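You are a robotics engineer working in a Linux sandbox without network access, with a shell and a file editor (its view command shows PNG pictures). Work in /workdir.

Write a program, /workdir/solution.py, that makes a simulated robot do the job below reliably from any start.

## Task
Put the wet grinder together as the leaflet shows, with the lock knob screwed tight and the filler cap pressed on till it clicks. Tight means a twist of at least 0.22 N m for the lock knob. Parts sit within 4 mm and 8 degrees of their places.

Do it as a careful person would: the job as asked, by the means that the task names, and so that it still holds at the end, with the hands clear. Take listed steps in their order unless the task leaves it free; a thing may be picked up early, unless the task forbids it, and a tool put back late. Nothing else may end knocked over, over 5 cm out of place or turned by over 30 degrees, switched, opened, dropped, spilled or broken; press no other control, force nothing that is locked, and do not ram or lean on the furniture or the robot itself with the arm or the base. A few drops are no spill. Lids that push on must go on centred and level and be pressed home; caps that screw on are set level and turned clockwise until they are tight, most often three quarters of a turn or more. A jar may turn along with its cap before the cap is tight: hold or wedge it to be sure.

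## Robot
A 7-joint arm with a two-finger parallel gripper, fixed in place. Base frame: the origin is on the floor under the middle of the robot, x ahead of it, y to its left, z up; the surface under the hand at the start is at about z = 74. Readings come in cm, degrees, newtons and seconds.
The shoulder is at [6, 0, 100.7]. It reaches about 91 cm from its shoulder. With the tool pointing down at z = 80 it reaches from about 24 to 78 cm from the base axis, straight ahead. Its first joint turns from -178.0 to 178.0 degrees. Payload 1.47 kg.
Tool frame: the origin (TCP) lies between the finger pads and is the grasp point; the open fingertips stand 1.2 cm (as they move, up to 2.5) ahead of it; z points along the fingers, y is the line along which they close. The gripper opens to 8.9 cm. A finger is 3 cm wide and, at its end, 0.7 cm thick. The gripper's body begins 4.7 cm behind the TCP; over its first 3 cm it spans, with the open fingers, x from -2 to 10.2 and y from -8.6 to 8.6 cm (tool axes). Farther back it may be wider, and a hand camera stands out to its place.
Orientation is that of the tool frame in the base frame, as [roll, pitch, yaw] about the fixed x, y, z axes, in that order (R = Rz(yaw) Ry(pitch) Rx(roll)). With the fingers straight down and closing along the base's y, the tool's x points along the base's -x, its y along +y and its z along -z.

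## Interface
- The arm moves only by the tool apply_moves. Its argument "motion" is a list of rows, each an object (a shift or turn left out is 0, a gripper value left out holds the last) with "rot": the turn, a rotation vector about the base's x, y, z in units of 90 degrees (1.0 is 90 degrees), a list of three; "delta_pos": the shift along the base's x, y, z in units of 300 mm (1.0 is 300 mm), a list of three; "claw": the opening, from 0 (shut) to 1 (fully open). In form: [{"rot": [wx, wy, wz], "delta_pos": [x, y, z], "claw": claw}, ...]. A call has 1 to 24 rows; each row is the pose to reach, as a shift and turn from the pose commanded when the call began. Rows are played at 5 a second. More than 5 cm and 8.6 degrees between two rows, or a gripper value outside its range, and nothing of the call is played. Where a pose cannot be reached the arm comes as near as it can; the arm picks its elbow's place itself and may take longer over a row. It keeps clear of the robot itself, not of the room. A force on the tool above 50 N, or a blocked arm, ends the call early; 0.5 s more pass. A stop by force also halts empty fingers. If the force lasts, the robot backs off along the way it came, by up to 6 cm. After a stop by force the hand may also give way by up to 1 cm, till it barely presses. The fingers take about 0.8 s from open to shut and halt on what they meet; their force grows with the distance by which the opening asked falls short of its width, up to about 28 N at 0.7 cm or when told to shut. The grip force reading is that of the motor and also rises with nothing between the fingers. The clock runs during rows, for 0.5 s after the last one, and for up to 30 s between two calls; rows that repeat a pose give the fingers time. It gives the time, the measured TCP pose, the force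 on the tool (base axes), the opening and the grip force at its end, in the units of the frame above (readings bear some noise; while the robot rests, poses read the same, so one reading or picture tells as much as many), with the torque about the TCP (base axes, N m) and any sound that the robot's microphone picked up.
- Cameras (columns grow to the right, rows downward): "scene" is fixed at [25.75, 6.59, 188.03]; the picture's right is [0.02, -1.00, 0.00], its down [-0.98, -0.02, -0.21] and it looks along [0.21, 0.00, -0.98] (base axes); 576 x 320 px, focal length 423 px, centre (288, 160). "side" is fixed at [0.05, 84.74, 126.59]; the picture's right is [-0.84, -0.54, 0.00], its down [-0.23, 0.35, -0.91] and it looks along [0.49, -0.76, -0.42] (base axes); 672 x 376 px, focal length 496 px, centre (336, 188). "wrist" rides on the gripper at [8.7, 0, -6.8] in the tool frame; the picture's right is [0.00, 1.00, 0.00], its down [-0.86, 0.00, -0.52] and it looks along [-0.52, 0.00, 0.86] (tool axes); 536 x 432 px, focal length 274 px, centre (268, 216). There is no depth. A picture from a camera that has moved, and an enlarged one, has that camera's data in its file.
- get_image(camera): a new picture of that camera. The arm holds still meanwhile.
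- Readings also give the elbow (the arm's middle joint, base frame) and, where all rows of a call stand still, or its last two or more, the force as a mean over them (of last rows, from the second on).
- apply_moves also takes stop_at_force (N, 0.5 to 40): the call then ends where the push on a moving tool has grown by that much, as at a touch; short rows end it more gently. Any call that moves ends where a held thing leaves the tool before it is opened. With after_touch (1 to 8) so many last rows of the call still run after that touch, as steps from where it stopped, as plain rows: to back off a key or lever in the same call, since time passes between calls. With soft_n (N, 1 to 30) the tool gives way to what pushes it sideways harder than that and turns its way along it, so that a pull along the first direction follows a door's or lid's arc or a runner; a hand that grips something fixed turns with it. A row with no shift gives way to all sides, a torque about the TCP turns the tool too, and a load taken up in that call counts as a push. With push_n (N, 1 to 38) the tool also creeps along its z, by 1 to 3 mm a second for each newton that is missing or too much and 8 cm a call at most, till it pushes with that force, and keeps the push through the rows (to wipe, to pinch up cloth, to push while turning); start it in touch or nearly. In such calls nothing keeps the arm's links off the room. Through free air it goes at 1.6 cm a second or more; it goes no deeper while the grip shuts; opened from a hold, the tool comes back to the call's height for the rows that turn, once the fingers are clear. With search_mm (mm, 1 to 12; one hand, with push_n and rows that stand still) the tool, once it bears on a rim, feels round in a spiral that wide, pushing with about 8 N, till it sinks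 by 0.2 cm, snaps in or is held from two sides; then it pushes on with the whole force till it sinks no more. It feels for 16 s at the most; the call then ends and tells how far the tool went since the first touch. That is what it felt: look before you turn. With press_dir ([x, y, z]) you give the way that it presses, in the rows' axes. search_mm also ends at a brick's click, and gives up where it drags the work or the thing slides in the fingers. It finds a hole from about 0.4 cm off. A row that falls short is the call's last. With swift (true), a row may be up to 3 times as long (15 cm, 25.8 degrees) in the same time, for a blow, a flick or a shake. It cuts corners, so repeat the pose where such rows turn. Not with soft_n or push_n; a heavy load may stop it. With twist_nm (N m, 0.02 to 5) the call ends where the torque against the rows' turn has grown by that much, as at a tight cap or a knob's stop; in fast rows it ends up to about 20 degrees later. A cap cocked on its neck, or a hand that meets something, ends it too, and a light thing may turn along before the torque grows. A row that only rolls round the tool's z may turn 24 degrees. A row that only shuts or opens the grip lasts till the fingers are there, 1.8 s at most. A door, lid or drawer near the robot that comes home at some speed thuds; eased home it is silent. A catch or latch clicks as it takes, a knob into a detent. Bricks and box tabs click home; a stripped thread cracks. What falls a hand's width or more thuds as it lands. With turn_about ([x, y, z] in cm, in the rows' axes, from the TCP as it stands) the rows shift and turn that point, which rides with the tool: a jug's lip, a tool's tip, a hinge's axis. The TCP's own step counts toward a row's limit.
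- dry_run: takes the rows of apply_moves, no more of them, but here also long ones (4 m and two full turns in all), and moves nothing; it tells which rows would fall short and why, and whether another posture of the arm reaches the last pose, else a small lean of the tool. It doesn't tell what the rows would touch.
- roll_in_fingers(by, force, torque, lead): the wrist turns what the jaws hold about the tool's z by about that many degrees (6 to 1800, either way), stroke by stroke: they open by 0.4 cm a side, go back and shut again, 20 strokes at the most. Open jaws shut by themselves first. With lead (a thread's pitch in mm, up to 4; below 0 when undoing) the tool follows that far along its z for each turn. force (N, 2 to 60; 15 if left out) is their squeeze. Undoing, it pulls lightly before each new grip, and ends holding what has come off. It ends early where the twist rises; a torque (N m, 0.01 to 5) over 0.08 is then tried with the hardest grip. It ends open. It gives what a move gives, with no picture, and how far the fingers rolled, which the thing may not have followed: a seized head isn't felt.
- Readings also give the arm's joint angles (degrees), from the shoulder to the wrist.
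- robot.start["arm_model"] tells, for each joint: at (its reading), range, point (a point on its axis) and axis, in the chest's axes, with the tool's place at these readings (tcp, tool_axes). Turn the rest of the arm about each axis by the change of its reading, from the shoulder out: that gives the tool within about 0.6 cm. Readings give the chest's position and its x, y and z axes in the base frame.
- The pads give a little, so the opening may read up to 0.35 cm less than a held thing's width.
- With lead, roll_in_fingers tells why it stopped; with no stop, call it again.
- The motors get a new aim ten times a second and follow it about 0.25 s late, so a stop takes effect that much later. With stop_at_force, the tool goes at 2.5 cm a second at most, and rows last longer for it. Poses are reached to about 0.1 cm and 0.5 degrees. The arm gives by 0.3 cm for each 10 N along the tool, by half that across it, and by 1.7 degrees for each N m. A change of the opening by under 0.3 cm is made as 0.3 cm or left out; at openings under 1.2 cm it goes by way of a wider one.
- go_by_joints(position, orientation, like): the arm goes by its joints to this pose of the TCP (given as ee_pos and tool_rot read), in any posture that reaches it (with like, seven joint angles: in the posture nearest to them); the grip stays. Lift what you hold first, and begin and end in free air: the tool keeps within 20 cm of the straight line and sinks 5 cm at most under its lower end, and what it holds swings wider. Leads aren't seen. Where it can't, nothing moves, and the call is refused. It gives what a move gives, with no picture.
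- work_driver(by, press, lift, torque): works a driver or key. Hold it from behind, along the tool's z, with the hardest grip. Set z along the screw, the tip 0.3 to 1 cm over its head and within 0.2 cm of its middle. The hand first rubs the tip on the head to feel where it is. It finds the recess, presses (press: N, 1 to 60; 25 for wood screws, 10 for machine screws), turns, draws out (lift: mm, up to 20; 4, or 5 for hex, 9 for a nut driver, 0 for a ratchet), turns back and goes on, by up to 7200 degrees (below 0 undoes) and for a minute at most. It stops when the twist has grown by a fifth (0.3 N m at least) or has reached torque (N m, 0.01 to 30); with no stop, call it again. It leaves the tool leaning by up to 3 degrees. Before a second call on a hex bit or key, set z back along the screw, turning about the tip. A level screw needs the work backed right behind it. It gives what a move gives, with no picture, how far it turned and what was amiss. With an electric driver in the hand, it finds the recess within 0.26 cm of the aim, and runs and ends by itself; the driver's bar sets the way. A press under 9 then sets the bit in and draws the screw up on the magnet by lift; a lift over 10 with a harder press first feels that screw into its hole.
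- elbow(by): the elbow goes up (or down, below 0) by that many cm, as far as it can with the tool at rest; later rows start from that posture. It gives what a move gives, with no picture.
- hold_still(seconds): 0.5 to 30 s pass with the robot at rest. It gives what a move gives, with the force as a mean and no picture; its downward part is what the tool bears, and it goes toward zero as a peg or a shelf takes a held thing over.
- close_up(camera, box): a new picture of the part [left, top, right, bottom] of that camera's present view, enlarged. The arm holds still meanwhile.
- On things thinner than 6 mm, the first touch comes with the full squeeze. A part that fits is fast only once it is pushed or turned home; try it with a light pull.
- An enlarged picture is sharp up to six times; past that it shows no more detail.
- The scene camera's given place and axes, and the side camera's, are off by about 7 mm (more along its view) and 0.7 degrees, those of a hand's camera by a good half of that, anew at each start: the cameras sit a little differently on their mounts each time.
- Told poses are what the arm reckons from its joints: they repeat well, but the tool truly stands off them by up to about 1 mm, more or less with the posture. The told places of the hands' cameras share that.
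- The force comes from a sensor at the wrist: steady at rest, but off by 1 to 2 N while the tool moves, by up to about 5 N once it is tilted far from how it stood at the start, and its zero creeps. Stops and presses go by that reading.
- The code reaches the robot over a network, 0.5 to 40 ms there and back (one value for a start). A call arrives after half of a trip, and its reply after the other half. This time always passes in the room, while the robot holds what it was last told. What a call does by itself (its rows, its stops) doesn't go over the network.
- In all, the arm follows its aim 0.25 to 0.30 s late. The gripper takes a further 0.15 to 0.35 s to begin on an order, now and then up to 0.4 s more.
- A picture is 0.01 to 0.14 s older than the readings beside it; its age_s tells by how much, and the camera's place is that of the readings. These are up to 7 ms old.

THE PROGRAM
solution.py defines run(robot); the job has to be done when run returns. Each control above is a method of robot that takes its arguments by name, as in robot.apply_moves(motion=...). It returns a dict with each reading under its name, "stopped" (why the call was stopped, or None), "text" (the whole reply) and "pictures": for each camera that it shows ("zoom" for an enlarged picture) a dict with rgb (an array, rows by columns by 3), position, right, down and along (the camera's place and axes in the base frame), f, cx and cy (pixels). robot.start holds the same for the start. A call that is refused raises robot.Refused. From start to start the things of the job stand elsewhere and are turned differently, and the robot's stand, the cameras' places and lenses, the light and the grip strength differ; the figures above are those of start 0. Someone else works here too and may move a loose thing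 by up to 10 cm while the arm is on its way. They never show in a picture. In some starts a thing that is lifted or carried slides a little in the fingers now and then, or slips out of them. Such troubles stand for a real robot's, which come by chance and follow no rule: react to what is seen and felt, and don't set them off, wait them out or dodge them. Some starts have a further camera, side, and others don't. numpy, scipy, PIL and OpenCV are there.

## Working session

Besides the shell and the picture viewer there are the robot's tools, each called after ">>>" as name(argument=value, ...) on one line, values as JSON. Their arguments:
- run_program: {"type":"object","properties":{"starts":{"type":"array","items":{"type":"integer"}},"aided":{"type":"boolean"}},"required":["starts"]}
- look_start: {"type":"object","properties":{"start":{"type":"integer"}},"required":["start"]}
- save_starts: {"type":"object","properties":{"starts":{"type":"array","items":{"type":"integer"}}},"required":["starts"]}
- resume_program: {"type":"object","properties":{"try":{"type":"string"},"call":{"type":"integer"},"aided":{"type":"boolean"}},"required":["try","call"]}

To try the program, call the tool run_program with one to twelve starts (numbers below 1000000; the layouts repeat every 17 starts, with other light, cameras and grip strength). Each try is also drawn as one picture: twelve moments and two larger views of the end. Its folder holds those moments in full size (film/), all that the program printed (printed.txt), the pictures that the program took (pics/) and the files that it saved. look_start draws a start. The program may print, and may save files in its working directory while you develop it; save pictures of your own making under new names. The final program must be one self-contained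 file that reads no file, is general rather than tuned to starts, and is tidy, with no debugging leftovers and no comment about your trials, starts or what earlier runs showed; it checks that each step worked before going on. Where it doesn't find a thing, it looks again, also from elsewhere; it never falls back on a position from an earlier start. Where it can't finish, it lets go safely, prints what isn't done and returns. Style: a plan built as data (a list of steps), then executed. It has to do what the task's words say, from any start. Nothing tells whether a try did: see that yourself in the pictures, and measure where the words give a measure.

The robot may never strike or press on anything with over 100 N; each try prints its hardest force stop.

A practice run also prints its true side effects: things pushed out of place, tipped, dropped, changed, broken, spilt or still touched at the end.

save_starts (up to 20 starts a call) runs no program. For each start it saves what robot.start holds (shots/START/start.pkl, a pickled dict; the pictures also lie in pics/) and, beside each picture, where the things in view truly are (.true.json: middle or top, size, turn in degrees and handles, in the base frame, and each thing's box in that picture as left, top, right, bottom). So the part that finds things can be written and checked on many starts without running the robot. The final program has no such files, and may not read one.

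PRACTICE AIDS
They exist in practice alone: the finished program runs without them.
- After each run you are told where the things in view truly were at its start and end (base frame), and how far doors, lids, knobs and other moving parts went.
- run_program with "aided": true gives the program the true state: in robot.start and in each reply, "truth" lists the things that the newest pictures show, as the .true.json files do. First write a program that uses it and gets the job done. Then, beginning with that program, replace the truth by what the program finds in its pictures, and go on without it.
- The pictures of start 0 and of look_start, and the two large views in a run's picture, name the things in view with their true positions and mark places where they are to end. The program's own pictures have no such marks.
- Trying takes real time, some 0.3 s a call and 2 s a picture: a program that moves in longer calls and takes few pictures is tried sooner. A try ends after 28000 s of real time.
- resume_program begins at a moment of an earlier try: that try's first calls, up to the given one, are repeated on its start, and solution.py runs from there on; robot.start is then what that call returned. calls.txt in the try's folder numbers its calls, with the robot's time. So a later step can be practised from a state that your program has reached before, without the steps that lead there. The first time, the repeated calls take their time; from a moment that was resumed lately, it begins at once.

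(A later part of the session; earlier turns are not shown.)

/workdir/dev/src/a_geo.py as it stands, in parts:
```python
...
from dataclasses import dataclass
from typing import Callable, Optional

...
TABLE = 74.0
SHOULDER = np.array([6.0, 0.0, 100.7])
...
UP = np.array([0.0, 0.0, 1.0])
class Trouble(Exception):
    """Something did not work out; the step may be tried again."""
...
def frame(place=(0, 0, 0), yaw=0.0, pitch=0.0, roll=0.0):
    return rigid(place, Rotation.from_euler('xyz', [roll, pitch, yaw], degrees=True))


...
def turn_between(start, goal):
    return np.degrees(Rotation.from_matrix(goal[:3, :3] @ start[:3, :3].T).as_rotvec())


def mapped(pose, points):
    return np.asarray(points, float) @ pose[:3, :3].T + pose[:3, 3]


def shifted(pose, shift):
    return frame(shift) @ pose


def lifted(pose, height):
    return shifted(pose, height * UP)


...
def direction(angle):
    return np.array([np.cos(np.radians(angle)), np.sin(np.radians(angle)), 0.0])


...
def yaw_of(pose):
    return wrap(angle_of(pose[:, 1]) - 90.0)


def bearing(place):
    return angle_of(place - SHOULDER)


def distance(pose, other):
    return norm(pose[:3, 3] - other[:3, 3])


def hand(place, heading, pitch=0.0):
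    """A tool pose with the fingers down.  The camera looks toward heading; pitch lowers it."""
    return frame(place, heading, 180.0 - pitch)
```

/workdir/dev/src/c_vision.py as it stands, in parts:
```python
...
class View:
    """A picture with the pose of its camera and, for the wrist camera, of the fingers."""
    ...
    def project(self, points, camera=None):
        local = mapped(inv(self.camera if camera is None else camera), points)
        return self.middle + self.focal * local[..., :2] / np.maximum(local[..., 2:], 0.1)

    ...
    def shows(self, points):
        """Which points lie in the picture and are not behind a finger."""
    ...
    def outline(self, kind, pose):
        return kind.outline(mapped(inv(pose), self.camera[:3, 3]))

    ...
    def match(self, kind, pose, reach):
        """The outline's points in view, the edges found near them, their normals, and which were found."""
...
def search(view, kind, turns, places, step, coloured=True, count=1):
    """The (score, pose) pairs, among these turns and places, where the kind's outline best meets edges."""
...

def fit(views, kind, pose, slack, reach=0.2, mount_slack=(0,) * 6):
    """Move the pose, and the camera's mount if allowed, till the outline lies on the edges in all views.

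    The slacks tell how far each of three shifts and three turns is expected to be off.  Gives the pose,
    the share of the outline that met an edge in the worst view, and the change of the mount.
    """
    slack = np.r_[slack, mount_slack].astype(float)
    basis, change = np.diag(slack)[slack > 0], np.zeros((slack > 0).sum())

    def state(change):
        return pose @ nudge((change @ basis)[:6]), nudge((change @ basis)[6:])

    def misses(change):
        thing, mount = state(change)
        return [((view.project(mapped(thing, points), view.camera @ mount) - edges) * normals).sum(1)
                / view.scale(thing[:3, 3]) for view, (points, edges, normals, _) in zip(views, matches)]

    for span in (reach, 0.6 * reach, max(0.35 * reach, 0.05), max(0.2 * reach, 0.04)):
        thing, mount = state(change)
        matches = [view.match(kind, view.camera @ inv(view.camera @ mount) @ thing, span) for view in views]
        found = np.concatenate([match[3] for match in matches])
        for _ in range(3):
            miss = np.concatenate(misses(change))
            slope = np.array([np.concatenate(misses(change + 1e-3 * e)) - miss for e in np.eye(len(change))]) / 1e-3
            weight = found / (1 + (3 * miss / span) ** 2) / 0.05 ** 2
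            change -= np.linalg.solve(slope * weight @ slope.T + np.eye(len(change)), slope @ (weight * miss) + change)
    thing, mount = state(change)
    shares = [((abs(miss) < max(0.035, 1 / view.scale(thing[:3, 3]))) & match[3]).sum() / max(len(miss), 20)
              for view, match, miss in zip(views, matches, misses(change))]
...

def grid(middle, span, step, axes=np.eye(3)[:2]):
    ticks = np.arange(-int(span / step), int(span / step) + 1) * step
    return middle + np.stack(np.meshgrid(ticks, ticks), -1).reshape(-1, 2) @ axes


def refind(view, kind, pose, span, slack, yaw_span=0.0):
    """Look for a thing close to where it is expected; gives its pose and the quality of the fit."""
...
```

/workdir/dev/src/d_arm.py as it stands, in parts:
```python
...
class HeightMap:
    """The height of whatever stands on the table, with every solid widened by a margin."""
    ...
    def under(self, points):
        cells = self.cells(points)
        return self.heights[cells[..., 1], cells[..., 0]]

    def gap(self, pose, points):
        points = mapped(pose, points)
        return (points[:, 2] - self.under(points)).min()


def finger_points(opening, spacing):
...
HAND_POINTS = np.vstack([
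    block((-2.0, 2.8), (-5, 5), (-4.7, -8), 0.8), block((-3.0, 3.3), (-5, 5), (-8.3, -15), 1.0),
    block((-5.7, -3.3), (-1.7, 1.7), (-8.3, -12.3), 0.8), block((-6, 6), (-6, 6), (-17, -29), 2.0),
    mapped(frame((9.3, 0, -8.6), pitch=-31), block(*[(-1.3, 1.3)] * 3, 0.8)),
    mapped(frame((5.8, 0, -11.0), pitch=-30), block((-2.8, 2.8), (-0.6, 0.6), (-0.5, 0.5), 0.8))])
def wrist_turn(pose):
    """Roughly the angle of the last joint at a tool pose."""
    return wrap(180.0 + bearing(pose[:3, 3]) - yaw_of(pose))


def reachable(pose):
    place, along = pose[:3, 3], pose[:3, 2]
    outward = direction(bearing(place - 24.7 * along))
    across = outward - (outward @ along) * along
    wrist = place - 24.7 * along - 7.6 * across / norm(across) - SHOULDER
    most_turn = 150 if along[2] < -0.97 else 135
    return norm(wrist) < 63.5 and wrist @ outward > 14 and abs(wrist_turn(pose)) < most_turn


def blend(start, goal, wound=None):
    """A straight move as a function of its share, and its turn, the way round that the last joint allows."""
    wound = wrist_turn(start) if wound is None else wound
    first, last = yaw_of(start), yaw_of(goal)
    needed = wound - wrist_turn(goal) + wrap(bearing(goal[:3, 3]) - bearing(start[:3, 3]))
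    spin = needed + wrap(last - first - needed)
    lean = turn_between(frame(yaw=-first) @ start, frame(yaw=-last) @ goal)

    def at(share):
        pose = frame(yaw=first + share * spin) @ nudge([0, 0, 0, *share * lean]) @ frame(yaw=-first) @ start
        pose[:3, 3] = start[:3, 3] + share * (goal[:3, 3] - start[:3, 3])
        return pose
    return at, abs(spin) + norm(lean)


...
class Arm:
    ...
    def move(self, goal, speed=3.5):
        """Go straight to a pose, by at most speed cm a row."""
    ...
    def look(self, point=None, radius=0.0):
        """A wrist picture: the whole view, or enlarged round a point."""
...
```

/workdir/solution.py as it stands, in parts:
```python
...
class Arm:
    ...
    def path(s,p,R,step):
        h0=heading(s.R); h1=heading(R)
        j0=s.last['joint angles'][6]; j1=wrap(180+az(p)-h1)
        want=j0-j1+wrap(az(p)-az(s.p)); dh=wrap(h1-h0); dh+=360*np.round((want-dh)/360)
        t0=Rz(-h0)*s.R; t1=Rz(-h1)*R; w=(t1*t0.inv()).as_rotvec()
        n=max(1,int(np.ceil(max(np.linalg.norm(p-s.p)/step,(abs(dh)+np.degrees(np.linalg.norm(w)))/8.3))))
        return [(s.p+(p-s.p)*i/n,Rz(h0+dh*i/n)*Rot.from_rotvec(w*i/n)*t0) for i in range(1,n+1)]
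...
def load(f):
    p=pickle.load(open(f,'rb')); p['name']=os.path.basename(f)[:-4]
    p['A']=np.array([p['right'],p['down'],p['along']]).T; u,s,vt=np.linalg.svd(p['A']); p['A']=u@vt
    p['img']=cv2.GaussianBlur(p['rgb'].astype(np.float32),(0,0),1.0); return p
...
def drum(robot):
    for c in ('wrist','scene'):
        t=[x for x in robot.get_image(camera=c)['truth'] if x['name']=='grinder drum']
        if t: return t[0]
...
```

```bash
cd /workdir/dev/src; python - <<'E'
s=open('c_vision.py').read()
s=s.replace("reach=0.2, mount_slack=(0,) * 6):","reach=0.2, mount_slack=(0,) * 6, seeds=None):")
s=s.replace("""    The slacks tell how far each of three shifts and three turns is expected to be off.  Gives the pose,
    the share of the outline that met an edge in the worst view, and the change of the mount.""","""    The slacks tell how far each of three shifts and three turns is expected to be off; seeds tell where
    each view alone shows the thing.  Gives the pose, the share of the outline that met an edge in the
    worst view, and the change of the mount.""")
s=s.replace("""        matches = [view.match(kind, view.camera @ inv(view.camera @ mount) @ thing, span) for view in views]
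""","""        seeds = seeds or [view.camera @ inv(view.camera @ mount) @ thing for view in views]
        matches, seeds = [view.match(kind, seed, span) for view, seed in zip(views, seeds)], None
""")
open('c_vision.py','w').write(s)
E
cat > e_bench.py <<'E'
# ---------------------------------------------------------------- the bench: what stands where

@dataclass(eq=False)
class Thing:
    name: str
    kind: Kind
    pose: Optional[np.ndarray] = None       # where it was last seen
    seated: bool = False

    @property
    def place(self):
        return self.pose[:3, 3]


# Turn of the hand, pitch, and where the spindle's tip then stands in the camera's frame.
CALIBRATION_VIEWS = [(0, 0, (0, -6, 13)), (60, -30, (-8, 0, 14)), (120, 0, (0, 0, 16)), (0, -30, (0, -5, 28)),
                     (-60, -30, (8, 0, 14)), (-120, 0, (0, 2.5, 15)), (0, 20, (0, -7, 14))]


class Bench:
    def __init__(self, robot, parts):
        self.robot, self.arm, self.table = robot, Arm(robot), TABLE
        self.tray, self.grinder, self.parts = Thing('tray', TRAY), Thing('grinder', GRINDER), parts
        self.posts = []
        self.load, self.held = None, None       # the part in the fingers and its pose in the tool's frame

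    # Moving about.

    def heights(self, margin):
        things = [t for t in (self.tray, self.grinder, *self.parts) if t.pose is not None and t is not self.load]
        solids = [mapped(thing.pose, solid) for thing in things for solid in thing.kind.solids] + self.posts
        if self.tray.pose is not None:
            solids += [mapped(self.tray.pose, solid) for solid in (TRAY_FLOOR, *LEAFLET)]
        return HeightMap(solids, margin, self.table)

    def floors(self):
        """The surfaces that a loose part can stand on."""
        solids = [mapped(self.tray.pose, TRAY_FLOOR), *(mapped(self.grinder.pose, s) for s in GRINDER.solids[:2])]
        solids += [mapped(drum.pose, DRUM.solids[1]) for drum in self.parts if drum.kind is DRUM and drum.seated]
        return HeightMap(solids, 0, self.table)

    def bulk(self):
        """Points on the hand and on what it holds, in the tool's frame."""
        points = [HAND_POINTS, finger_points(self.arm.opening, 1.0)]
        return np.vstack(points + [mapped(self.held, solid) for solid in (self.load.kind.solids if self.load else [])])

    def travel(self, goal, speed=3.5):
        """Go up, across and down to a pose, by the lowest route that keeps clear of everything."""
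        start, bulk = self.arm.tool, self.bulk()

        def ascent(pose, level):
            """The poses by which to rise from a pose to a level, drawing in where the arm is too short."""
            top = lifted(pose, max(0.0, level - pose[2, 3]))
            straight = drawn_in = top
            while not reachable(straight) and straight[2, 3] > pose[2, 3] + 0.5:
                straight = lifted(straight, -0.5)
            for _ in range(40):
                if reachable(drawn_in):
                    break
                drawn_in = shifted(drawn_in, -direction(bearing(top[:3, 3])))
            return [straight, drawn_in]

        def free(first, last):
            at, turn = blend(first, last)
            if norm((last - first)[:2, 3]) < 0.01 and turn < 0.1:
                return True
            shares = np.linspace(0, 1, int(max(distance(first, last), turn / 4)) + 2)
            return all(reachable(pose, 0.8) and room.gap(pose, bulk) > margin for pose in map(at, shares))

        for margin in (2.0, 1.0, 0.4):
            room = self.heights(margin)
            for level in np.arange(min(start[2, 3], goal[2, 3]), 126.0, 1.5):
                route = [start, *ascent(start, level), *ascent(goal, level)[::-1], goal]
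                if all(free(*leg) for leg in zip(route, route[1:])):
                    for first, last in zip(route, route[1:]):
                        if not np.allclose(first, last, atol=1e-3):
                            self.arm.move(last, speed)
                    return
        raise Trouble('there is no clear way for the hand')

    def look_down(self, point, height, pitches=(-15, -28)):
        """Bring the camera over a point."""
        room, bulk, options = self.heights(2.0), self.bulk(), []
        for turn, pitch, rise, back in product(range(-120, 121, 30), pitches, (0, 4, 8, 14), (0, 5, 10, 20)):
            tool = hand((0, 0, 0), bearing(point) + 180 + turn, pitch)
            eye = point + (height + rise) * UP - back * direction(bearing(point))
            tool = shifted(tool, eye - (tool @ self.arm.lens)[:3, 3])
            options.append((rise + 1.5 * back + abs(turn) / 40 + abs(pitch - pitches[0]) / 10, tool))
        for _, tool in sorted(options, key=lambda option: option[0]):
            if comfortable(tool) and room.gap(tool, bulk) > 2.0:
                return self.travel(tool)
        raise Trouble('there is no place to look from')

    # Finding things.

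    def seek(self, view, thing, around, span):
        """The likeliest pose of a thing in a view, or None."""
        kind, large = thing.kind, thing.kind in (TRAY, GRINDER)
        places = grid(around, span, kind.step)
        places[:, 2] = kind.height + (self.table if large or kind in (DRUM, LID) else self.floors().under(places))
        for other in self.parts:
            if other is not thing and other.pose is not None and not large and not other.seated:
                places = places[norm((places - other.place)[:, :2], axis=1) > 0.5 * min(other.kind.size, 5.0)]
        turns = [frame(yaw=a) for a in np.arange(0, kind.period or 1, 4 if large else 8)]
        slack = (1, 1, 0.01, 0, 0, 5) if large else (0.5, 0.5, 0.3, 0, 0, 5 * bool(kind.period))
        best, least = None, 0.16
        for _, pose in search(view, kind, turns, places, kind.step, count=3):
            pose, quality, _ = fit([view], kind, pose, slack, 1.5 * kind.step)
            merit = quality * likeness(view, kind, pose)
            if merit > least:
                best, least = pose, merit
        return best

    def find(self, things, lookouts):
        """Look down from one place after another till all these things are found."""
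        for thing in things:
            thing.pose = None
        for point, height in lookouts:
            self.look_down(point, height, (-28, -15))
            view = self.arm.look()
            for thing in things:
                if thing.pose is None:
                    thing.pose = self.seek(view, thing, point, 0.9 * height)
            if all(thing.pose is not None for thing in things):
                return
        raise Trouble('not found: ' + ', '.join(thing.name for thing in things if thing.pose is None))

    def rough_place(self):
        """Where the fixed camera shows the grinder, or else the tray."""
        view = View(self.robot.get_image(camera='scene')['pictures']['scene'])
        ahead = SHOULDER * (1, 1, 0) + self.table * UP
        for thing in (self.grinder, self.tray):
            pose = self.seek(view, thing, ahead, 75)
            if pose is not None:
                return pose[:3, 3]
        return ahead + 40 * direction(0)

    def survey(self):
        """Take up an easy posture, find everything, and learn how the camera sits on the hand."""
        arm, middle = self.arm, self.rough_place()
        angle = bearing(middle)
        home = hand(SHOULDER + 36 * direction(angle) + 16 * UP, angle + 180, -15)
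        arm.call('go_by_joints', position=home[:3, 3].tolist(), like=[float(angle), 0, 0, 100, 0, 85, 0],
                 orientation=Rotation.from_matrix(home[:3, :3]).as_euler('xyz', degrees=True).tolist())
        large = [part for part in self.parts if part.kind in (DRUM, LID)]
        sweep = [SHOULDER * (1, 1, 0) + 42 * direction(angle + a) + self.table * UP for a in (0, 25, -20, 50)]
        self.find([self.tray, self.grinder, *large], [(point, 50) for point in sweep])
        if self.tray.pose[:3, 0] @ direction(bearing(self.tray.place)) < 0:
            self.tray.pose = self.tray.pose @ frame(yaw=180)
        self.calibrate()
        self.find([part for part in self.parts if part not in large], self.lookouts())
        self.posts = [mapped(part.pose, WIPER_POST) for part in self.parts if part.kind is WIPER]

    def lookouts(self):
        spots = [(-9, 0), (10, 0), (0, 0), (0, -18), (-14, 14), (12, 14), (-16, -12), (12, -14)]
        return [(mapped(self.tray.pose, (x, y, 0)), 27) for x, y in spots]

    def calibrate(self):
        """Look at the spindle's tip from all sides: that tells its place and the camera's mount."""
        arm = self.arm
        for _ in range(3):
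            tip, views, seeds = self.grinder.pose @ frame(STUD.height * UP), [], []
            for turn, pitch, sight in CALIBRATION_VIEWS:
                tool = hand((0, 0, 0), bearing(tip[:3, 3]) + 180 + turn, pitch)
                tool = shifted(tool, tip[:3, 3] - mapped(tool @ arm.lens, sight))
                if comfortable(tool):
                    self.travel(tool)
                    view = arm.look(tip[:3, 3], STUD.size)
                    seed, quality = refind(view, STUD, tip, 1.2, (0.3, 0.3, 0.1, 0, 0, 0))
                    if quality > 0.5:
                        views, seeds = views + [view], seeds + [seed]
            if len(views) >= 5:
                tip, quality, mount = fit(views, STUD, tip, (1, 1, 1, 0, 0, 0), 0.15, (0.4,) * 3 + (0.5,) * 3, seeds)
                if quality > 0.4:
                    arm.mount = arm.mount @ mount
                    self.grinder.pose = tip @ frame(-STUD.height * UP)
                    self.table = self.grinder.place[2]
                    return
            self.find([self.grinder], [(self.grinder.place, 45)])
        raise Trouble('the spindle could not be measured')


E
python - <<'E'
s=open('a_geo.py').read()
s=s.replace("from typing import","from itertools import product\nfrom typing import")
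open('a_geo.py','w').write(s)
s=open('d_arm.py').read()
a=s.index("def reachable(pose):"); b=s.index("def blend(")
s=s[:a]+'''def reachable(pose, spare=0.0):
    place, along = pose[:3, 3], pose[:3, 2]
    outward = direction(bearing(place - 24.7 * along))
    across = outward - (outward @ along) * along
    wrist = place - 24.7 * along - 7.6 * across / norm(across) - SHOULDER
    return norm(wrist) < 63.5 + spare and wrist @ outward > 14 - 4 * spare


def comfortable(pose):
    return reachable(pose) and abs(wrist_turn(pose)) < (150 if pose[2, 2] < -0.97 else 135)


'''+s[b:]
open('d_arm.py','w').write(s)
s=open('c_vision.py').read()
s=s.replace("def grid(",'''def likeness(view, kind, pose):
    """How well a view's edges run along the outline of a thing at this pose, from 0 to 1."""
    place = pose[:3, 3]
    found = search(view, kind, [shifted(pose, -place)], place[None], 0.05, coloured=False)
    return found[0][0] if found else 0.0


def grid(''')
open('c_vision.py','w').write(s)
E
cd /workdir; cat > dev/build.py <<'E'
import sys,glob
src=''.join(open(f).read() for f in sorted(glob.glob('/workdir/dev/src/?_*.py')))
src=src.rstrip('\n')+'\n'
open('/workdir/dev/core.py','w').write(src)
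for extra in sys.argv[1:]: src+='\n\n'+open('/workdir/dev/'+extra).read()
open('/workdir/solution.py','w').write(src)
E
cat > dev/dbg.py <<'E'
import pickle, time, traceback
np.set_printoptions(precision=2, suppress=True, linewidth=220)
LOG=open('log.txt','w',buffering=1); COUNT=[0]; TRUTH={}
def log(*a): print(*a,file=LOG)
_vinit=View.__init__
def _init(self,picture,mount=np.eye(4),tool=None,opening=0.0):
    _vinit(self,picture,mount,tool,opening); COUNT[0]+=1; self.id=COUNT[0]
    d={k:v for k,v in picture.items() if k!='rgb'}; d['jpg']=cv2.imencode('.jpg',picture['rgb'],[1,95])[1]
    pickle.dump((d,mount,tool,opening),open('v%03d.pkl'%self.id,'wb'))
View.__init__=_init
NAMES={id(v):k for k,v in list(globals().items()) if isinstance(v,Kind)}
FITS=open('fits.pkl','wb')
def show(p): return '%s y%.1f t%.1f'%(p[:3,3],yaw_of(p),np.degrees(np.arccos(min(1,abs(p[2,2])))))
_fit=fit
def fit(views,kind,pose,*a,**k):
    r=_fit(views,kind,pose,*a,**k); n=NAMES.get(id(kind),'?')
    log('   fit',n,[v.id for v in views],show(r[0]),'d',(r[0]-pose)[:3,3],'q%.2f'%r[1])
    pickle.dump((n,[v.id for v in views],pose,r),FITS); FITS.flush()
    return r
_call=Arm.call; NCALL=[0]
def call(self,control,**k):
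    NCALL[0]+=1
    try: return _call(self,control,**k)
    finally:
        r=self.state; extra=[l for l in r['text'].split('\n') if not l.startswith(('time_s','ee_pos','tool_rot','force:','moment','width','grasp_f','joint','elbow','chest'))]
        log('  ',r['time_s'],control[:5],len(k.get('motion',[])),{a:b for a,b in k.items() if a not in('motion','like','position','orientation')} or '',r['ee_pos'],r['tool_rot'],'F',r['force'],'M',r['moment'],'w',r['width'],r['grasp_force'],'J',np.round(r['joint angles']).astype(int)[[2,4,6]],' '.join(extra)[:200])
Arm.call=call
E
cat > dev/t1.py <<'E'
def run(robot):
    parts=[Thing(n,k) for n,k in dict(ring=RING,drum=DRUM,washer=WASHER,holder=HOLDER,stone1=STONE,stone2=STONE,wiper1=WIPER,wiper2=WIPER,plate=PLATE,spring=SPRING,knob=KNOB,lid=LID,cap=CAP).items()]
    b=Bench(robot,parts); t=time.process_time()
    try: b.survey()
    except Exception: traceback.print_exc(file=LOG); print(traceback.format_exc()[-300:])
    for p in [b.tray,b.grinder]+parts: log(p.name,None if p.pose is None else show(p.pose))
    log('mount',b.arm.mount[:3,3],turn_between(np.eye(4),b.arm.mount)); print('cpu',time.process_time()-t)
E
python dev/build.py dbg.py t1.py; python -c "import ast;ast.parse(open('solution.py').read())"; cd dev; python -c "import core"
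```

```text
(no output)
```

>>> run_program(starts=[0])

```text
start 0: the program ran to its end; ended at 86 s after 38 calls; force stops 0; side effects: none; picture: runs/029_start0/film.png
truly, at the start (base frame, cm): wet grinder middle [49.3, 10.5, 85.6], turned -87.0 degrees; drive ring middle [60.3, -9.5, 75.0], turned -91.0 degrees; grinder drum middle [39.8, 37.6, 79.4], turned -88.0 degrees; nylon washer middle [60.2, -21.0, 75.4], turned -91.0 degrees; roller holder middle [51.3, -10.9, 77.3], turned -91.0 degrees; roller stone middle [36.3, -9.6, 78.2], turned -91.0 degrees; batter wiper middle [43.3, -10.0, 77.7], turned 179.0 degrees; roller stone middle [36.2, -18.9, 78.2], turned -91.0 degrees; batter wiper middle [43.2, -18.0, 77.7], turned 179.0 degrees; pressure plate middle [51.7, -20.1, 75.2], turned -91.0 degrees; steel spring middle [59.8, -15.8, 75.3], turned -91.0 degrees; drum lid middle [63.5, 37.2, 77.9], turned -94.0 degrees; lock knob middle [67.8, -10.1, 75.5], turned -91.0 degrees; filler cap middle [67.4, -19.6, 75.1], turned -91.0 degrees; teal tray middle [51.3, -14.9, 76.7], turned -91.0 degrees
truly, at the end (base frame, cm): wet grinder middle [49.3, 10.5, 85.6], turned -87.0 degrees; drive ring middle [60.3, -9.5, 75.0], turned -91.0 degrees; grinder drum middle [39.8, 37.6, 79.4], turned -88.0 degrees; nylon washer middle [60.2, -21.0, 75.4], turned -91.0 degrees; roller holder middle [51.3, -10.9, 77.3], turned -91.0 degrees; roller stone middle [36.3, -9.6, 78.2], turned -91.0 degrees; batter wiper middle [43.3, -10.0, 77.7], turned 179.0 degrees; roller stone middle [36.2, -18.9, 78.2], turned -91.0 degrees; batter wiper middle [43.2, -18.0, 77.7], turned 179.0 degrees; pressure plate middle [51.7, -20.1,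 75.2], turned -91.0 degrees; steel spring middle [59.8, -15.8, 75.3], turned -91.0 degrees; drum lid middle [63.5, 37.2, 77.9], turned -94.0 degrees; lock knob middle [67.8, -10.1, 75.5], turned -91.0 degrees; filler cap middle [67.4, -19.6, 75.1], turned -91.0 degrees; teal tray middle [51.3, -14.9, 76.7], turned -91.0 degrees; leaflet middle [85.4, -19.2, 87.3], turned -94.0 degrees
 if part not in large], self.lookouts())
    ~~~~~~~~~^^^^^^^^^^^^^^^^^^^^^^^^^^^^^^^^^^^^^^^^^^^^^^^^^^^^^^^^^^^^^^^^^^^^^
  File "solution.py", line 776, in find
    raise Trouble('not found: ' + ', '.join(thing.name for thing in things if thing.pose is None))
<run_path>.Trouble: not found: plate

cpu 15.228891518000001
```

```bash
cd /workdir; wc -l solution.py; cat > dev/ld.py <<'E'
import sys,glob,pickle,os
sys.path.insert(0,'/workdir/dev')
from core import *
import core
np.set_printoptions(precision=2, suppress=True, linewidth=220)
def rundir(r): return r if os.path.isdir(str(r)) else glob.glob('/workdir/runs/%03d_*'%int(r))[0]
def V(r,i):
    d,m,t,o=pickle.load(open(rundir(r)+'/v%03d.pkl'%i,'rb')); d['rgb']=cv2.imdecode(d['jpg'],1); v=View(d,m,t,o); v.id=i; return v
def fits(r):
    f=open(rundir(r)+'/fits.pkl','rb'); L=[]
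    while True:
        try: L.append(pickle.load(f))
        except EOFError: return L
def overlay(v,items,W=300,text=''):
    im=v.rgb[:,:,::-1].astype(np.uint8).copy(); s=W/im.shape[1]; im=cv2.resize(im,(W,int(W*432/536)),interpolation=cv2.INTER_AREA); sc=np.array(im.shape[1::-1])/v.size
    for kind,pose,col in items:
        o=v.outline(kind,pose); P=mapped(pose,o[:,:3])
        for u,w in ((v.project(P)+.5)*sc-.5)[v.shows(P)]: cv2.circle(im,(int(u*16),int(w*16)),14,col,-1,cv2.LINE_AA,4)
    cv2.putText(im,text,(3,14),0,0.45,(0,255,255),1); return im
def sheet(l,n=6,out='/workdir/dev/m1.png'):
    while len(l)%n: l.append(np.zeros_like(l[0]))
    cv2.imwrite(out,np.vstack([np.hstack(l[i:i+n]) for i in range(0,len(l),n)]))
def show(p): return '%s y%.1f t%.1f'%(p[:3,3],yaw_of(p),np.degrees(np.arccos(min(1,abs(p[2,2])))))
E
cat > dev/ov.py <<'E'
from ld import *
r=sys.argv[1]; n=int(sys.argv[2]); W=int(sys.argv[3]); ids=[]
for a in sys.argv[4:]:
    a=a.split('-'); ids+=list(range(int(a[0]),int(a[-1])+1))
F=fits(r); l=[]
for i in ids:
    try: v=V(r,i)
    except FileNotFoundError: continue
    f=[x for x in F if i in x[1] and len(x[1])<3]
    l.append(overlay(v,[(getattr(core,x[0]),x[3][0],(0,255,0) if x[3][1]>.5 else (255,0,255)) for x in f if x[0]!='?'],W,'%d '%i+' '.join('%s %.2f'%(x[0][:5],x[3][1]) for x in f[:2])))
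sheet(l,n)
E
grep -v ' apply\| go_by' runs/029_start0/log.txt | cut -c1-150 | head -120; python dev/ov.py 29 4 450 1-12
```

```text
868 solution.py
   fit GRINDER [1] [46.08 10.9  74.  ] y178.9 t0.0 d [ 0.08 -0.3  -0.  ] q0.63
   fit GRINDER [1] [60.44 11.34 74.  ] y3.8 t0.0 d [ 0.04  0.14 -0.  ] q0.52
   fit TRAY [2] [ 50.88 -15.07  74.  ] y-1.1 t0.0 d [-0.45 -0.5   0.  ] q0.89
   fit TRAY [2] [ 65.66 -15.3   74.  ] y177.2 t0.0 d [-0.07  0.07  0.  ] q0.46
   fit TRAY [2] [ 37.14 -11.4   74.  ] y177.2 t0.0 d [ 0.21 -0.02 -0.  ] q0.40
   fit GRINDER [2] [44.63 10.19 73.98] y3.0 t0.0 d [ 0.5  -0.04 -0.02] q0.73
   fit GRINDER [2] [59.14 10.9  74.  ] y0.5 t0.0 d [-0.19 -0.13 -0.  ] q0.34
   fit DRUM [2] [39.65 37.91 81.83] y0.0 t0.0 d [-0.13  0.39 -0.57] q0.92
   fit DRUM [2] [ 57.99 -16.51  82.44] y0.0 t0.0 d [-0.04  0.22  0.04] q0.58
   fit DRUM [2] [ 79.77 -13.65  82.36] y0.0 t0.0 d [-0.01  0.08 -0.04] q0.39
   fit LID [2] [63.52 37.3  81.32] y0.0 t0.0 d [ 0.25  0.27 -0.48] q0.92
   fit LID [2] [ 50.67 -15.82  82.01] y0.0 t0.0 d [-0.11  0.15  0.21] q0.44
   fit LID [2] [76.98 -2.1  81.81] y0.0 t0.0 d [-0.05  0.13  0.01] q0.38
   fit STUD [3] [44.28 10.37 97.28] y3.0 t0.0 d [ 0.05 -0.02  0.  ] q1.00
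   fit STUD [4] [44.22 10.25 97.28] y3.0 t0.0 d [-0.01 -0.04 -0.  ] q1.00
   fit STUD [5] [44.39 10.01 97.29] y3.0 t0.0 d [-0.04  0.02  0.  ] q1.00
   fit STUD [6] [44.37 10.43 97.28] y3.0 t0.0 d [0.04 0.04 0.  ] q1.00
   fit STUD [7] [44.64 10.37 97.29] y3.0 t0.0 d [ 0.02 -0.02  0.01] q1.00
   fit STUD [8] [44.27 10.35 97.28] y3.0 t0.0 d [ 0.04 -0.04 -0.  ] q1.00
   fit STUD [3, 4, 5, 6, 7, 8] [44.41 10.24 97.33] y3.0 t0.0 d [-0.22  0.05  0.05] q1.00
   fit RING [9] [60.39 -9.48 75.56] y0.0 t0.0 d [ 0.11  0.02 -0.05] q0.91
   fit RING [9] [23.03 -7.03 75.27] y0.0 t0.0 d [-0.05 -0.13  0.04] q0.25
   fit RING [9] [33.92 -7.66 75.84] y0.0 t0.0 d [0.04 0.04 0.24] q0.54
   fit WASHER [9] [ 51.53 -20.19  75.94] y0.0 t0.0 d [ 0.05 -0.09  0.23] q0.60
   fit WASHER [9] [53.35 -9.86 75.66] y0.0 t0.0 d [-0.13  0.04 -0.04] q0.15
   fit WASHER [9] [ 43.58 -15.41  75.67] y0.0 t0.0 d [-0.1   0.29 -0.04] q0.35
   fit HOLDER [9] [ 51.38 -10.89  80.33] y-0.7 t0.0 d [-0.1   0.01  0.03] q1.00
   fit HOLDER [9] [ 50.45 -19.63  80.12] y4.2 t0.0 d [ 0.18 -0.13 -0.18] q0.36
   fit HOLDER [9] [ 34.81 -10.45  80.41] y-2.1 t0.0 d [-0.06  0.06  0.11] q0.57
   fit STONE [9] [ 36.42 -10.24  78.38] y-90.1 t0.0 d [-0.05 -0.14  0.12] q0.91
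   fit STONE [9] [ 25.66 -16.19  77.92] y-100.4 t0.0 d [ 0.28 -0.09  0.04] q0.23
   fit STONE [9] [ 45.85 -11.    78.37] y-7.4 t0.0 d [0.07 0.   0.12] q0.28
   fit STONE [9] [ 25.66 -16.19  77.92] y-100.4 t0.0 d [ 0.28 -0.09  0.04] q0.23
   fit STONE [9] [ 45.85 -11.    78.37] y-7.4 t0.0 d [0.07 0.   0.12] q0.28
   fit STONE [9] [ 36.35 -19.44  78.4 ] y90.1 t0.0 d [ 0.17 -0.04  0.15] q0.81
   fit WIPER [9] [43.45 -7.55 80.92] y-90.6 t0.0 d [ 0.07  0.   -0.08] q1.00
   fit WIPER [9] [ 43.35 -15.58  81.  ] y-90.7 t0.0 d [ 0.12  0.07 -0.  ] q1.00
   fit WIPER [9] [60.07 -2.94 80.65] y-178.3 t0.0 d [ 0.04 -0.04  0.02] q0.48
   fit WIPER [9] [ 43.35 -15.58  81.  ] y-90.7 t0.0 d [ 0.12  0.07 -0.  ] q1.00
   fit WIPER [9] [44.04 -4.95 81.05] y-91.9 t0.0 d [0.21 0.05 0.04] q0.30
   fit WIPER [9] [60.07 -2.94 80.65] y-178.3 t0.0 d [ 0.04 -0.04  0.02] q0.48
   fit PLATE [9] [54.26 -9.08 76.04] y0.0 t0.0 d [-0.02  0.02 -0.06] q0.44
   fit PLATE [9] [33.33 -8.27 76.19] y0.0 t0.0 d [0.05 0.03 0.09] q0.49
   fit PLATE [9] [ 59.76 -15.48  76.07] y0.0 t0.0 d [ 0.08  0.02 -0.03] q0.44
   fit SPRING [9] [ 59.84 -15.78  76.14] y0.0 t0.0 d [ 0.08 -0.04 -0.07] q0.90
   fit SPRING [9] [53.39 -9.8  76.16] y0.0 t0.0 d [-0.13 -0.06 -0.05] q0.39
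   fit SPRING [9] [35.87 -6.07 76.21] y0.0 t0.0 d [-0.01  0.07  0.01] q0.50
   fit KNOB [9] [58.56 -9.53 76.51] y51.8 t0.0 d [ 0.08 -0.03 -0.19] q0.47
   fit KNOB [9] [24.25 -6.79 76.46] y28.3 t0.0 d [ 0.17 -0.29  0.13] q0.41
   fit KNOB [9] [ 20.74 -11.68  76.3 ] y0.2 t0.0 d [ 0.07  0.02 -0.03] q0.28
   fit CAP [9] [40.56  1.95 82.81] y0.0 t0.0 d [ 0.08  0.05 -0.02] q0.32
   fit CAP [9] [46.17  2.06 82.98] y0.0 t0.0 d [ 0.09 -0.04  0.15] q0.37
   fit CAP [9] [39.28  3.9  82.83] y0.0 t0.0 d [0. 0. 0.] q0.00
   fit PLATE [10] [ 60.25 -20.56  76.1 ] y0.0 t0.0 d [-0.03  0.1  -0.  ] q0.29
   fit PLATE [10] [49.2  -9.5  75.94] y0.0 t0.0 d [-0.08  0.16 -0.17] q0.26
   fit PLATE [10] [81.91 -0.67 75.74] y0.0 t0.0 d [ 0.03 -0.01  0.01] q0.49
   fit KNOB [10] [68.08 -9.93 76.22] y1.4 t0.0 d [ 0.21  0.13 -0.49] q0.63
   fit KNOB [10] [ 60.87 -21.13  76.56] y43.5 t0.0 d [-0.01 -0.07 -0.14] q0.44
   fit KNOB [10] [77.38 -9.46 76.37] y11.8 t0.0 d [-0.09 -0.    0.04] q0.50
   fit CAP [10] [ 67.5  -19.61  75.63] y0.0 t0.0 d [ 0.03  0.05 -0.18] q0.97
   fit CAP [10] [80.72 -1.27 75.49] y0.0 t0.0 d [ 0.05 -0.01  0.06] q0.36
   fit CAP [10] [62.8  -0.05 82.88] y0.0 t0.0 d [-0.07 -0.19  0.05] q0.25
   fit PLATE [11] [ 60.39 -20.93  76.15] y0.0 t0.0 d [ 0.11 -0.05  0.05] q0.24
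   fit PLATE [11] [ 47.35 -10.26  76.21] y0.0 t0.0 d [0.07 0.02 0.1 ] q0.29
   fit PLATE [11] [ 50.3  -14.14  76.09] y0.0 t0.0 d [ 0.02 -0.07 -0.02] q0.32
   fit PLATE [12] [ 60.49 -21.03  76.09] y0.0 t0.0 d [ 0.15  0.04 -0.02] q0.22
   fit PLATE [12] [ 50.57 -21.8   76.14] y0.0 t0.0 d [0.04 0.07 0.04] q0.22
   fit PLATE [12] [ 61.65 -16.48  76.11] y0.0 t0.0 d [-0.09 -0.01  0.01] q0.22
   fit PLATE [13] [ 37.98 -13.36  76.  ] y0.0 t0.0 d [ 0.03  0.05 -0.11] q0.54
   fit PLATE [13] [ 49.14 -12.03  76.16] y0.0 t0.0 d [-0.   -0.02  0.06] q0.49
   fit PLATE [13] [22.29  8.9  75.74] y0.0 t0.0 d [-0.05 -0.09  0.01] q0.16
   fit PLATE [14] [82.54 -3.09 76.03] y0.0 t0.0 d [-0.2   0.02  0.3 ] q0.33
   fit PLATE [14] [79.9  -1.13 75.82] y0.0 t0.0 d [-0.04 -0.03  0.09] q0.51
   fit PLATE [14] [ 86.15 -17.19  75.71] y0.0 t0.0 d [ 0.01  0.11 -0.02] q0.30
   fit PLATE [15] [ 38.31 -16.78  76.02] y0.0 t0.0 d [ 0.05 -0.02 -0.08] q0.64
   fit PLATE [15] [ 50.88 -21.42  76.1 ] y0.0 t0.0 d [ 0.03 -0.05  0.  ] q0.33
   fit PLATE [15] [ 51.93 -19.21  76.28] y0.0 t0.0 d [-0.13 -0.05  0.17] q0.31
   fit PLATE [16] [ 60.16 -20.78  76.1 ] y0.0 t0.0 d [-0.05  0.12  0.  ] q0.28
   fit PLATE [16] [ 77.23 -37.96  75.82] y0.0 t0.0 d [ 0.02 -0.07  0.09] q0.31
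   fit PLATE [16] [ 77.14 -10.4   75.92] y0.0 t0.0 d [-0.07 -0.1   0.19] q0.48
Traceback (most recent call last):
  File "solution.py", line 865, in run
    try: b.survey()
         ~~~~~~~~^^
  File "solution.py", line 801, in survey
    self.find([part for part in self.parts if part not in large], self.lookouts())
    ~~~~~~~~~^^^^^^^^^^^^^^^^^^^^^^^^^^^^^^^^^^^^^^^^^^^^^^^^^^^^^^^^^^^^^^^^^^^^^
  File "solution.py", line 776, in find
    raise Trouble('not found: ' + ', '.join(thing.name for thing in things if thing.pose is None))
<run_path>.Trouble: not found: plate
tray [ 50.88 -15.07  74.  ] y-1.1 t0.0
grinder [44.41 10.24 74.03] y3.0 t0.0
ring [60.39 -9.48 75.56] y0.0 t0.0
drum [39.65 37.91 81.83] y0.0 t0.0
washer [ 51.53 -20.19  75.94] y0.0 t0.0
holder [ 51.38 -10.89  80.33] y-0.7 t0.0
stone1 [ 36.42 -10.24  78.38] y-90.1 t0.0
stone2 [ 36.35 -19.44  78.4 ] y90.1 t0.0
wiper1 [43.45 -7.55 80.92] y-90.6 t0.0
wiper2 [ 43.35 -15.58  81.  ] y-90.7 t0.0
plate None
spring [ 59.84 -15.78  76.14] y0.0 t0.0
knob [68.08 -9.93 76.22] y1.4 t0.0
lid [63.52 37.3  81.32] y0.0 t0.0
cap [ 67.5  -19.61  75.63] y0.0 t0.0
mount [ 0.29 -0.08  0.03] [ 0.09 -0.4  -0.39]
```

View /workdir/dev/m1.png

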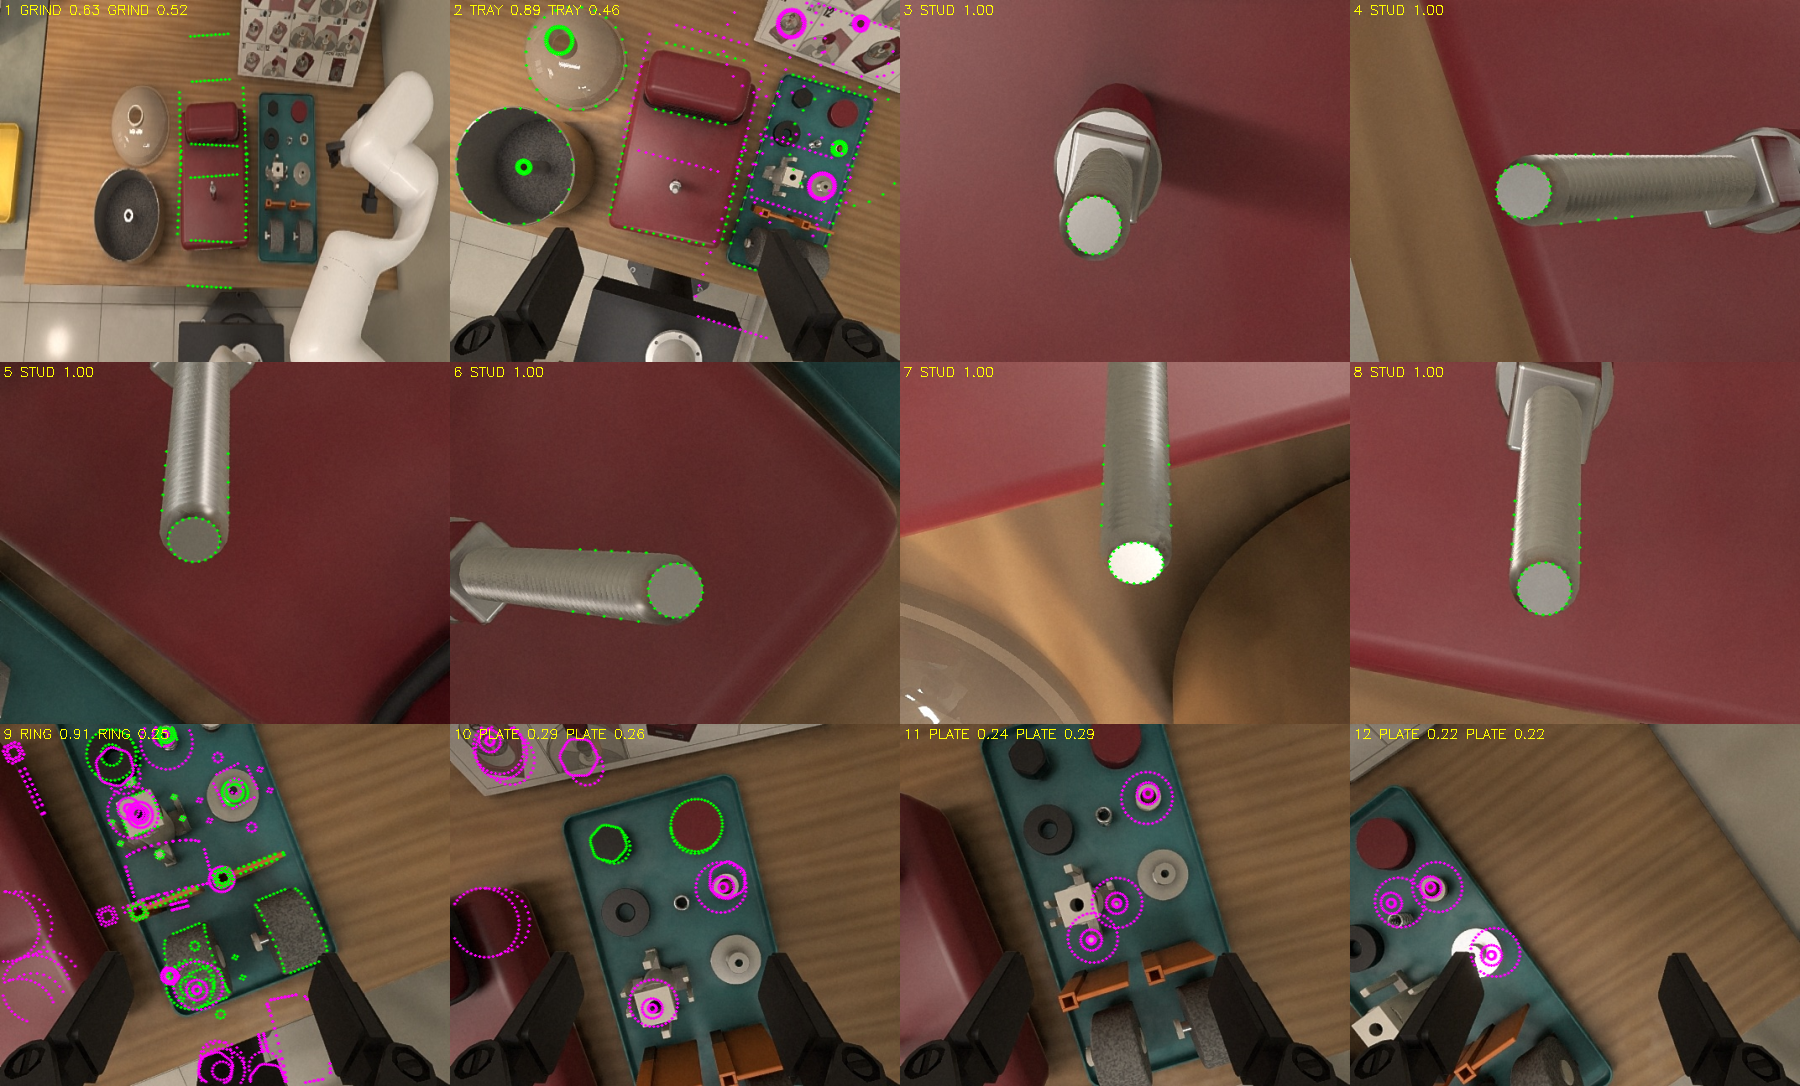

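```bash
cd /workdir/dev; cat > merit.py <<'E'
from ld import *
import json,collections
N={'wet grinder':'GRINDER','drive ring':'RING','grinder drum':'DRUM','nylon washer':'WASHER','roller holder':'HOLDER','roller stone':'STONE','batter wiper':'WIPER','pressure plate':'PLATE','steel spring':'SPRING','drum lid':'LID','lock knob':'KNOB','filler cap':'CAP','teal tray':'TRAY'}
def truth(s):
    T={}
    for f in glob.glob('/workdir/shots/%d/pics/*.true.json'%(s%17)):
        for t in json.load(open(f))['things']:
            if t['name'] in N: T[(t['name'],tuple(t['centre']))]=t
    R=collections.defaultdict(list)
    for t in T.values():
        k=N[t['name']]; c=np.array(t['centre']); a=t['yaw']
        if k=='GRINDER': a+=90; c=c-4.9*direction(a)
        if k=='STONE': c=c+.65*direction(a)
        if k=='WIPER': a+=90; c=c-2.42*direction(a)
        R[k].append((c,a))
    return R
if __name__=='__main__':
  out=collections.defaultdict(lambda:([],[]))
  for r in sys.argv[1:]:
    s=int(rundir(r).split('start')[1]); T=truth(s)
    for n,ids,p0,(p,q,m) in fits(r):
        if n in T and len(ids)==1:
            v=V(r,ids[0]); l=likeness(v,getattr(core,n),p); ok=any(norm((p[:3,3]-c)[:2])<1.5 for c,a in T[n])
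            out[n][not ok].append((round(q*l,2),round(q,2),round(float(l),2)))
  for n,(a,b) in out.items(): print(n,'TRUE',[tuple(map(float,x)) for x in sorted(set(a))[:4]],'FALSE',[tuple(map(float,x)) for x in sorted(set(b))[::-1][:3]])
E
python merit.py 29
```

```text
GRINDER TRUE [(0.31, 0.73, 0.42)] FALSE [(0.23, 0.63, 0.36), (0.09, 0.52, 0.17), (0.05, 0.34, 0.16)]
TRAY TRUE [(0.39, 0.89, 0.44)] FALSE [(0.11, 0.46, 0.25), (0.04, 0.4, 0.09)]
DRUM TRUE [(0.78, 0.92, 0.85)] FALSE [(0.28, 0.58, 0.48), (0.12, 0.39, 0.31)]
LID TRUE [(0.65, 0.92, 0.7)] FALSE [(0.18, 0.44, 0.4), (0.11, 0.38, 0.28)]
RING TRUE [(0.38, 0.91, 0.42)] FALSE [(0.04, 0.25, 0.16), (0.03, 0.54, 0.05)]
WASHER TRUE [] FALSE [(0.19, 0.6, 0.31), (0.09, 0.35, 0.26), (0.03, 0.15, 0.19)]
HOLDER TRUE [(0.81, 1.0, 0.81)] FALSE [(0.08, 0.57, 0.14), (0.06, 0.36, 0.15)]
STONE TRUE [(0.31, 0.81, 0.39), (0.47, 0.91, 0.52)] FALSE [(0.07, 0.28, 0.24), (0.04, 0.23, 0.17)]
WIPER TRUE [(0.7, 1.0, 0.7), (0.76, 1.0, 0.76)] FALSE [(0.07, 0.48, 0.15), (0.03, 0.3, 0.1)]
PLATE TRUE [(0.04, 0.31, 0.13)] FALSE [(0.09, 0.64, 0.13), (0.09, 0.51, 0.18), (0.09, 0.49, 0.18)]
SPRING TRUE [(0.4, 0.9, 0.44)] FALSE [(0.16, 0.39, 0.41), (0.1, 0.5, 0.2)]
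KNOB TRUE [(0.27, 0.63, 0.43)] FALSE [(0.11, 0.44, 0.25), (0.1, 0.41, 0.25), (0.09, 0.47, 0.2)]
CAP TRUE [(0.49, 0.97, 0.5)] FALSE [(0.07, 0.36, 0.18), (0.05, 0.37, 0.13), (0.05, 0.32, 0.17)]
```

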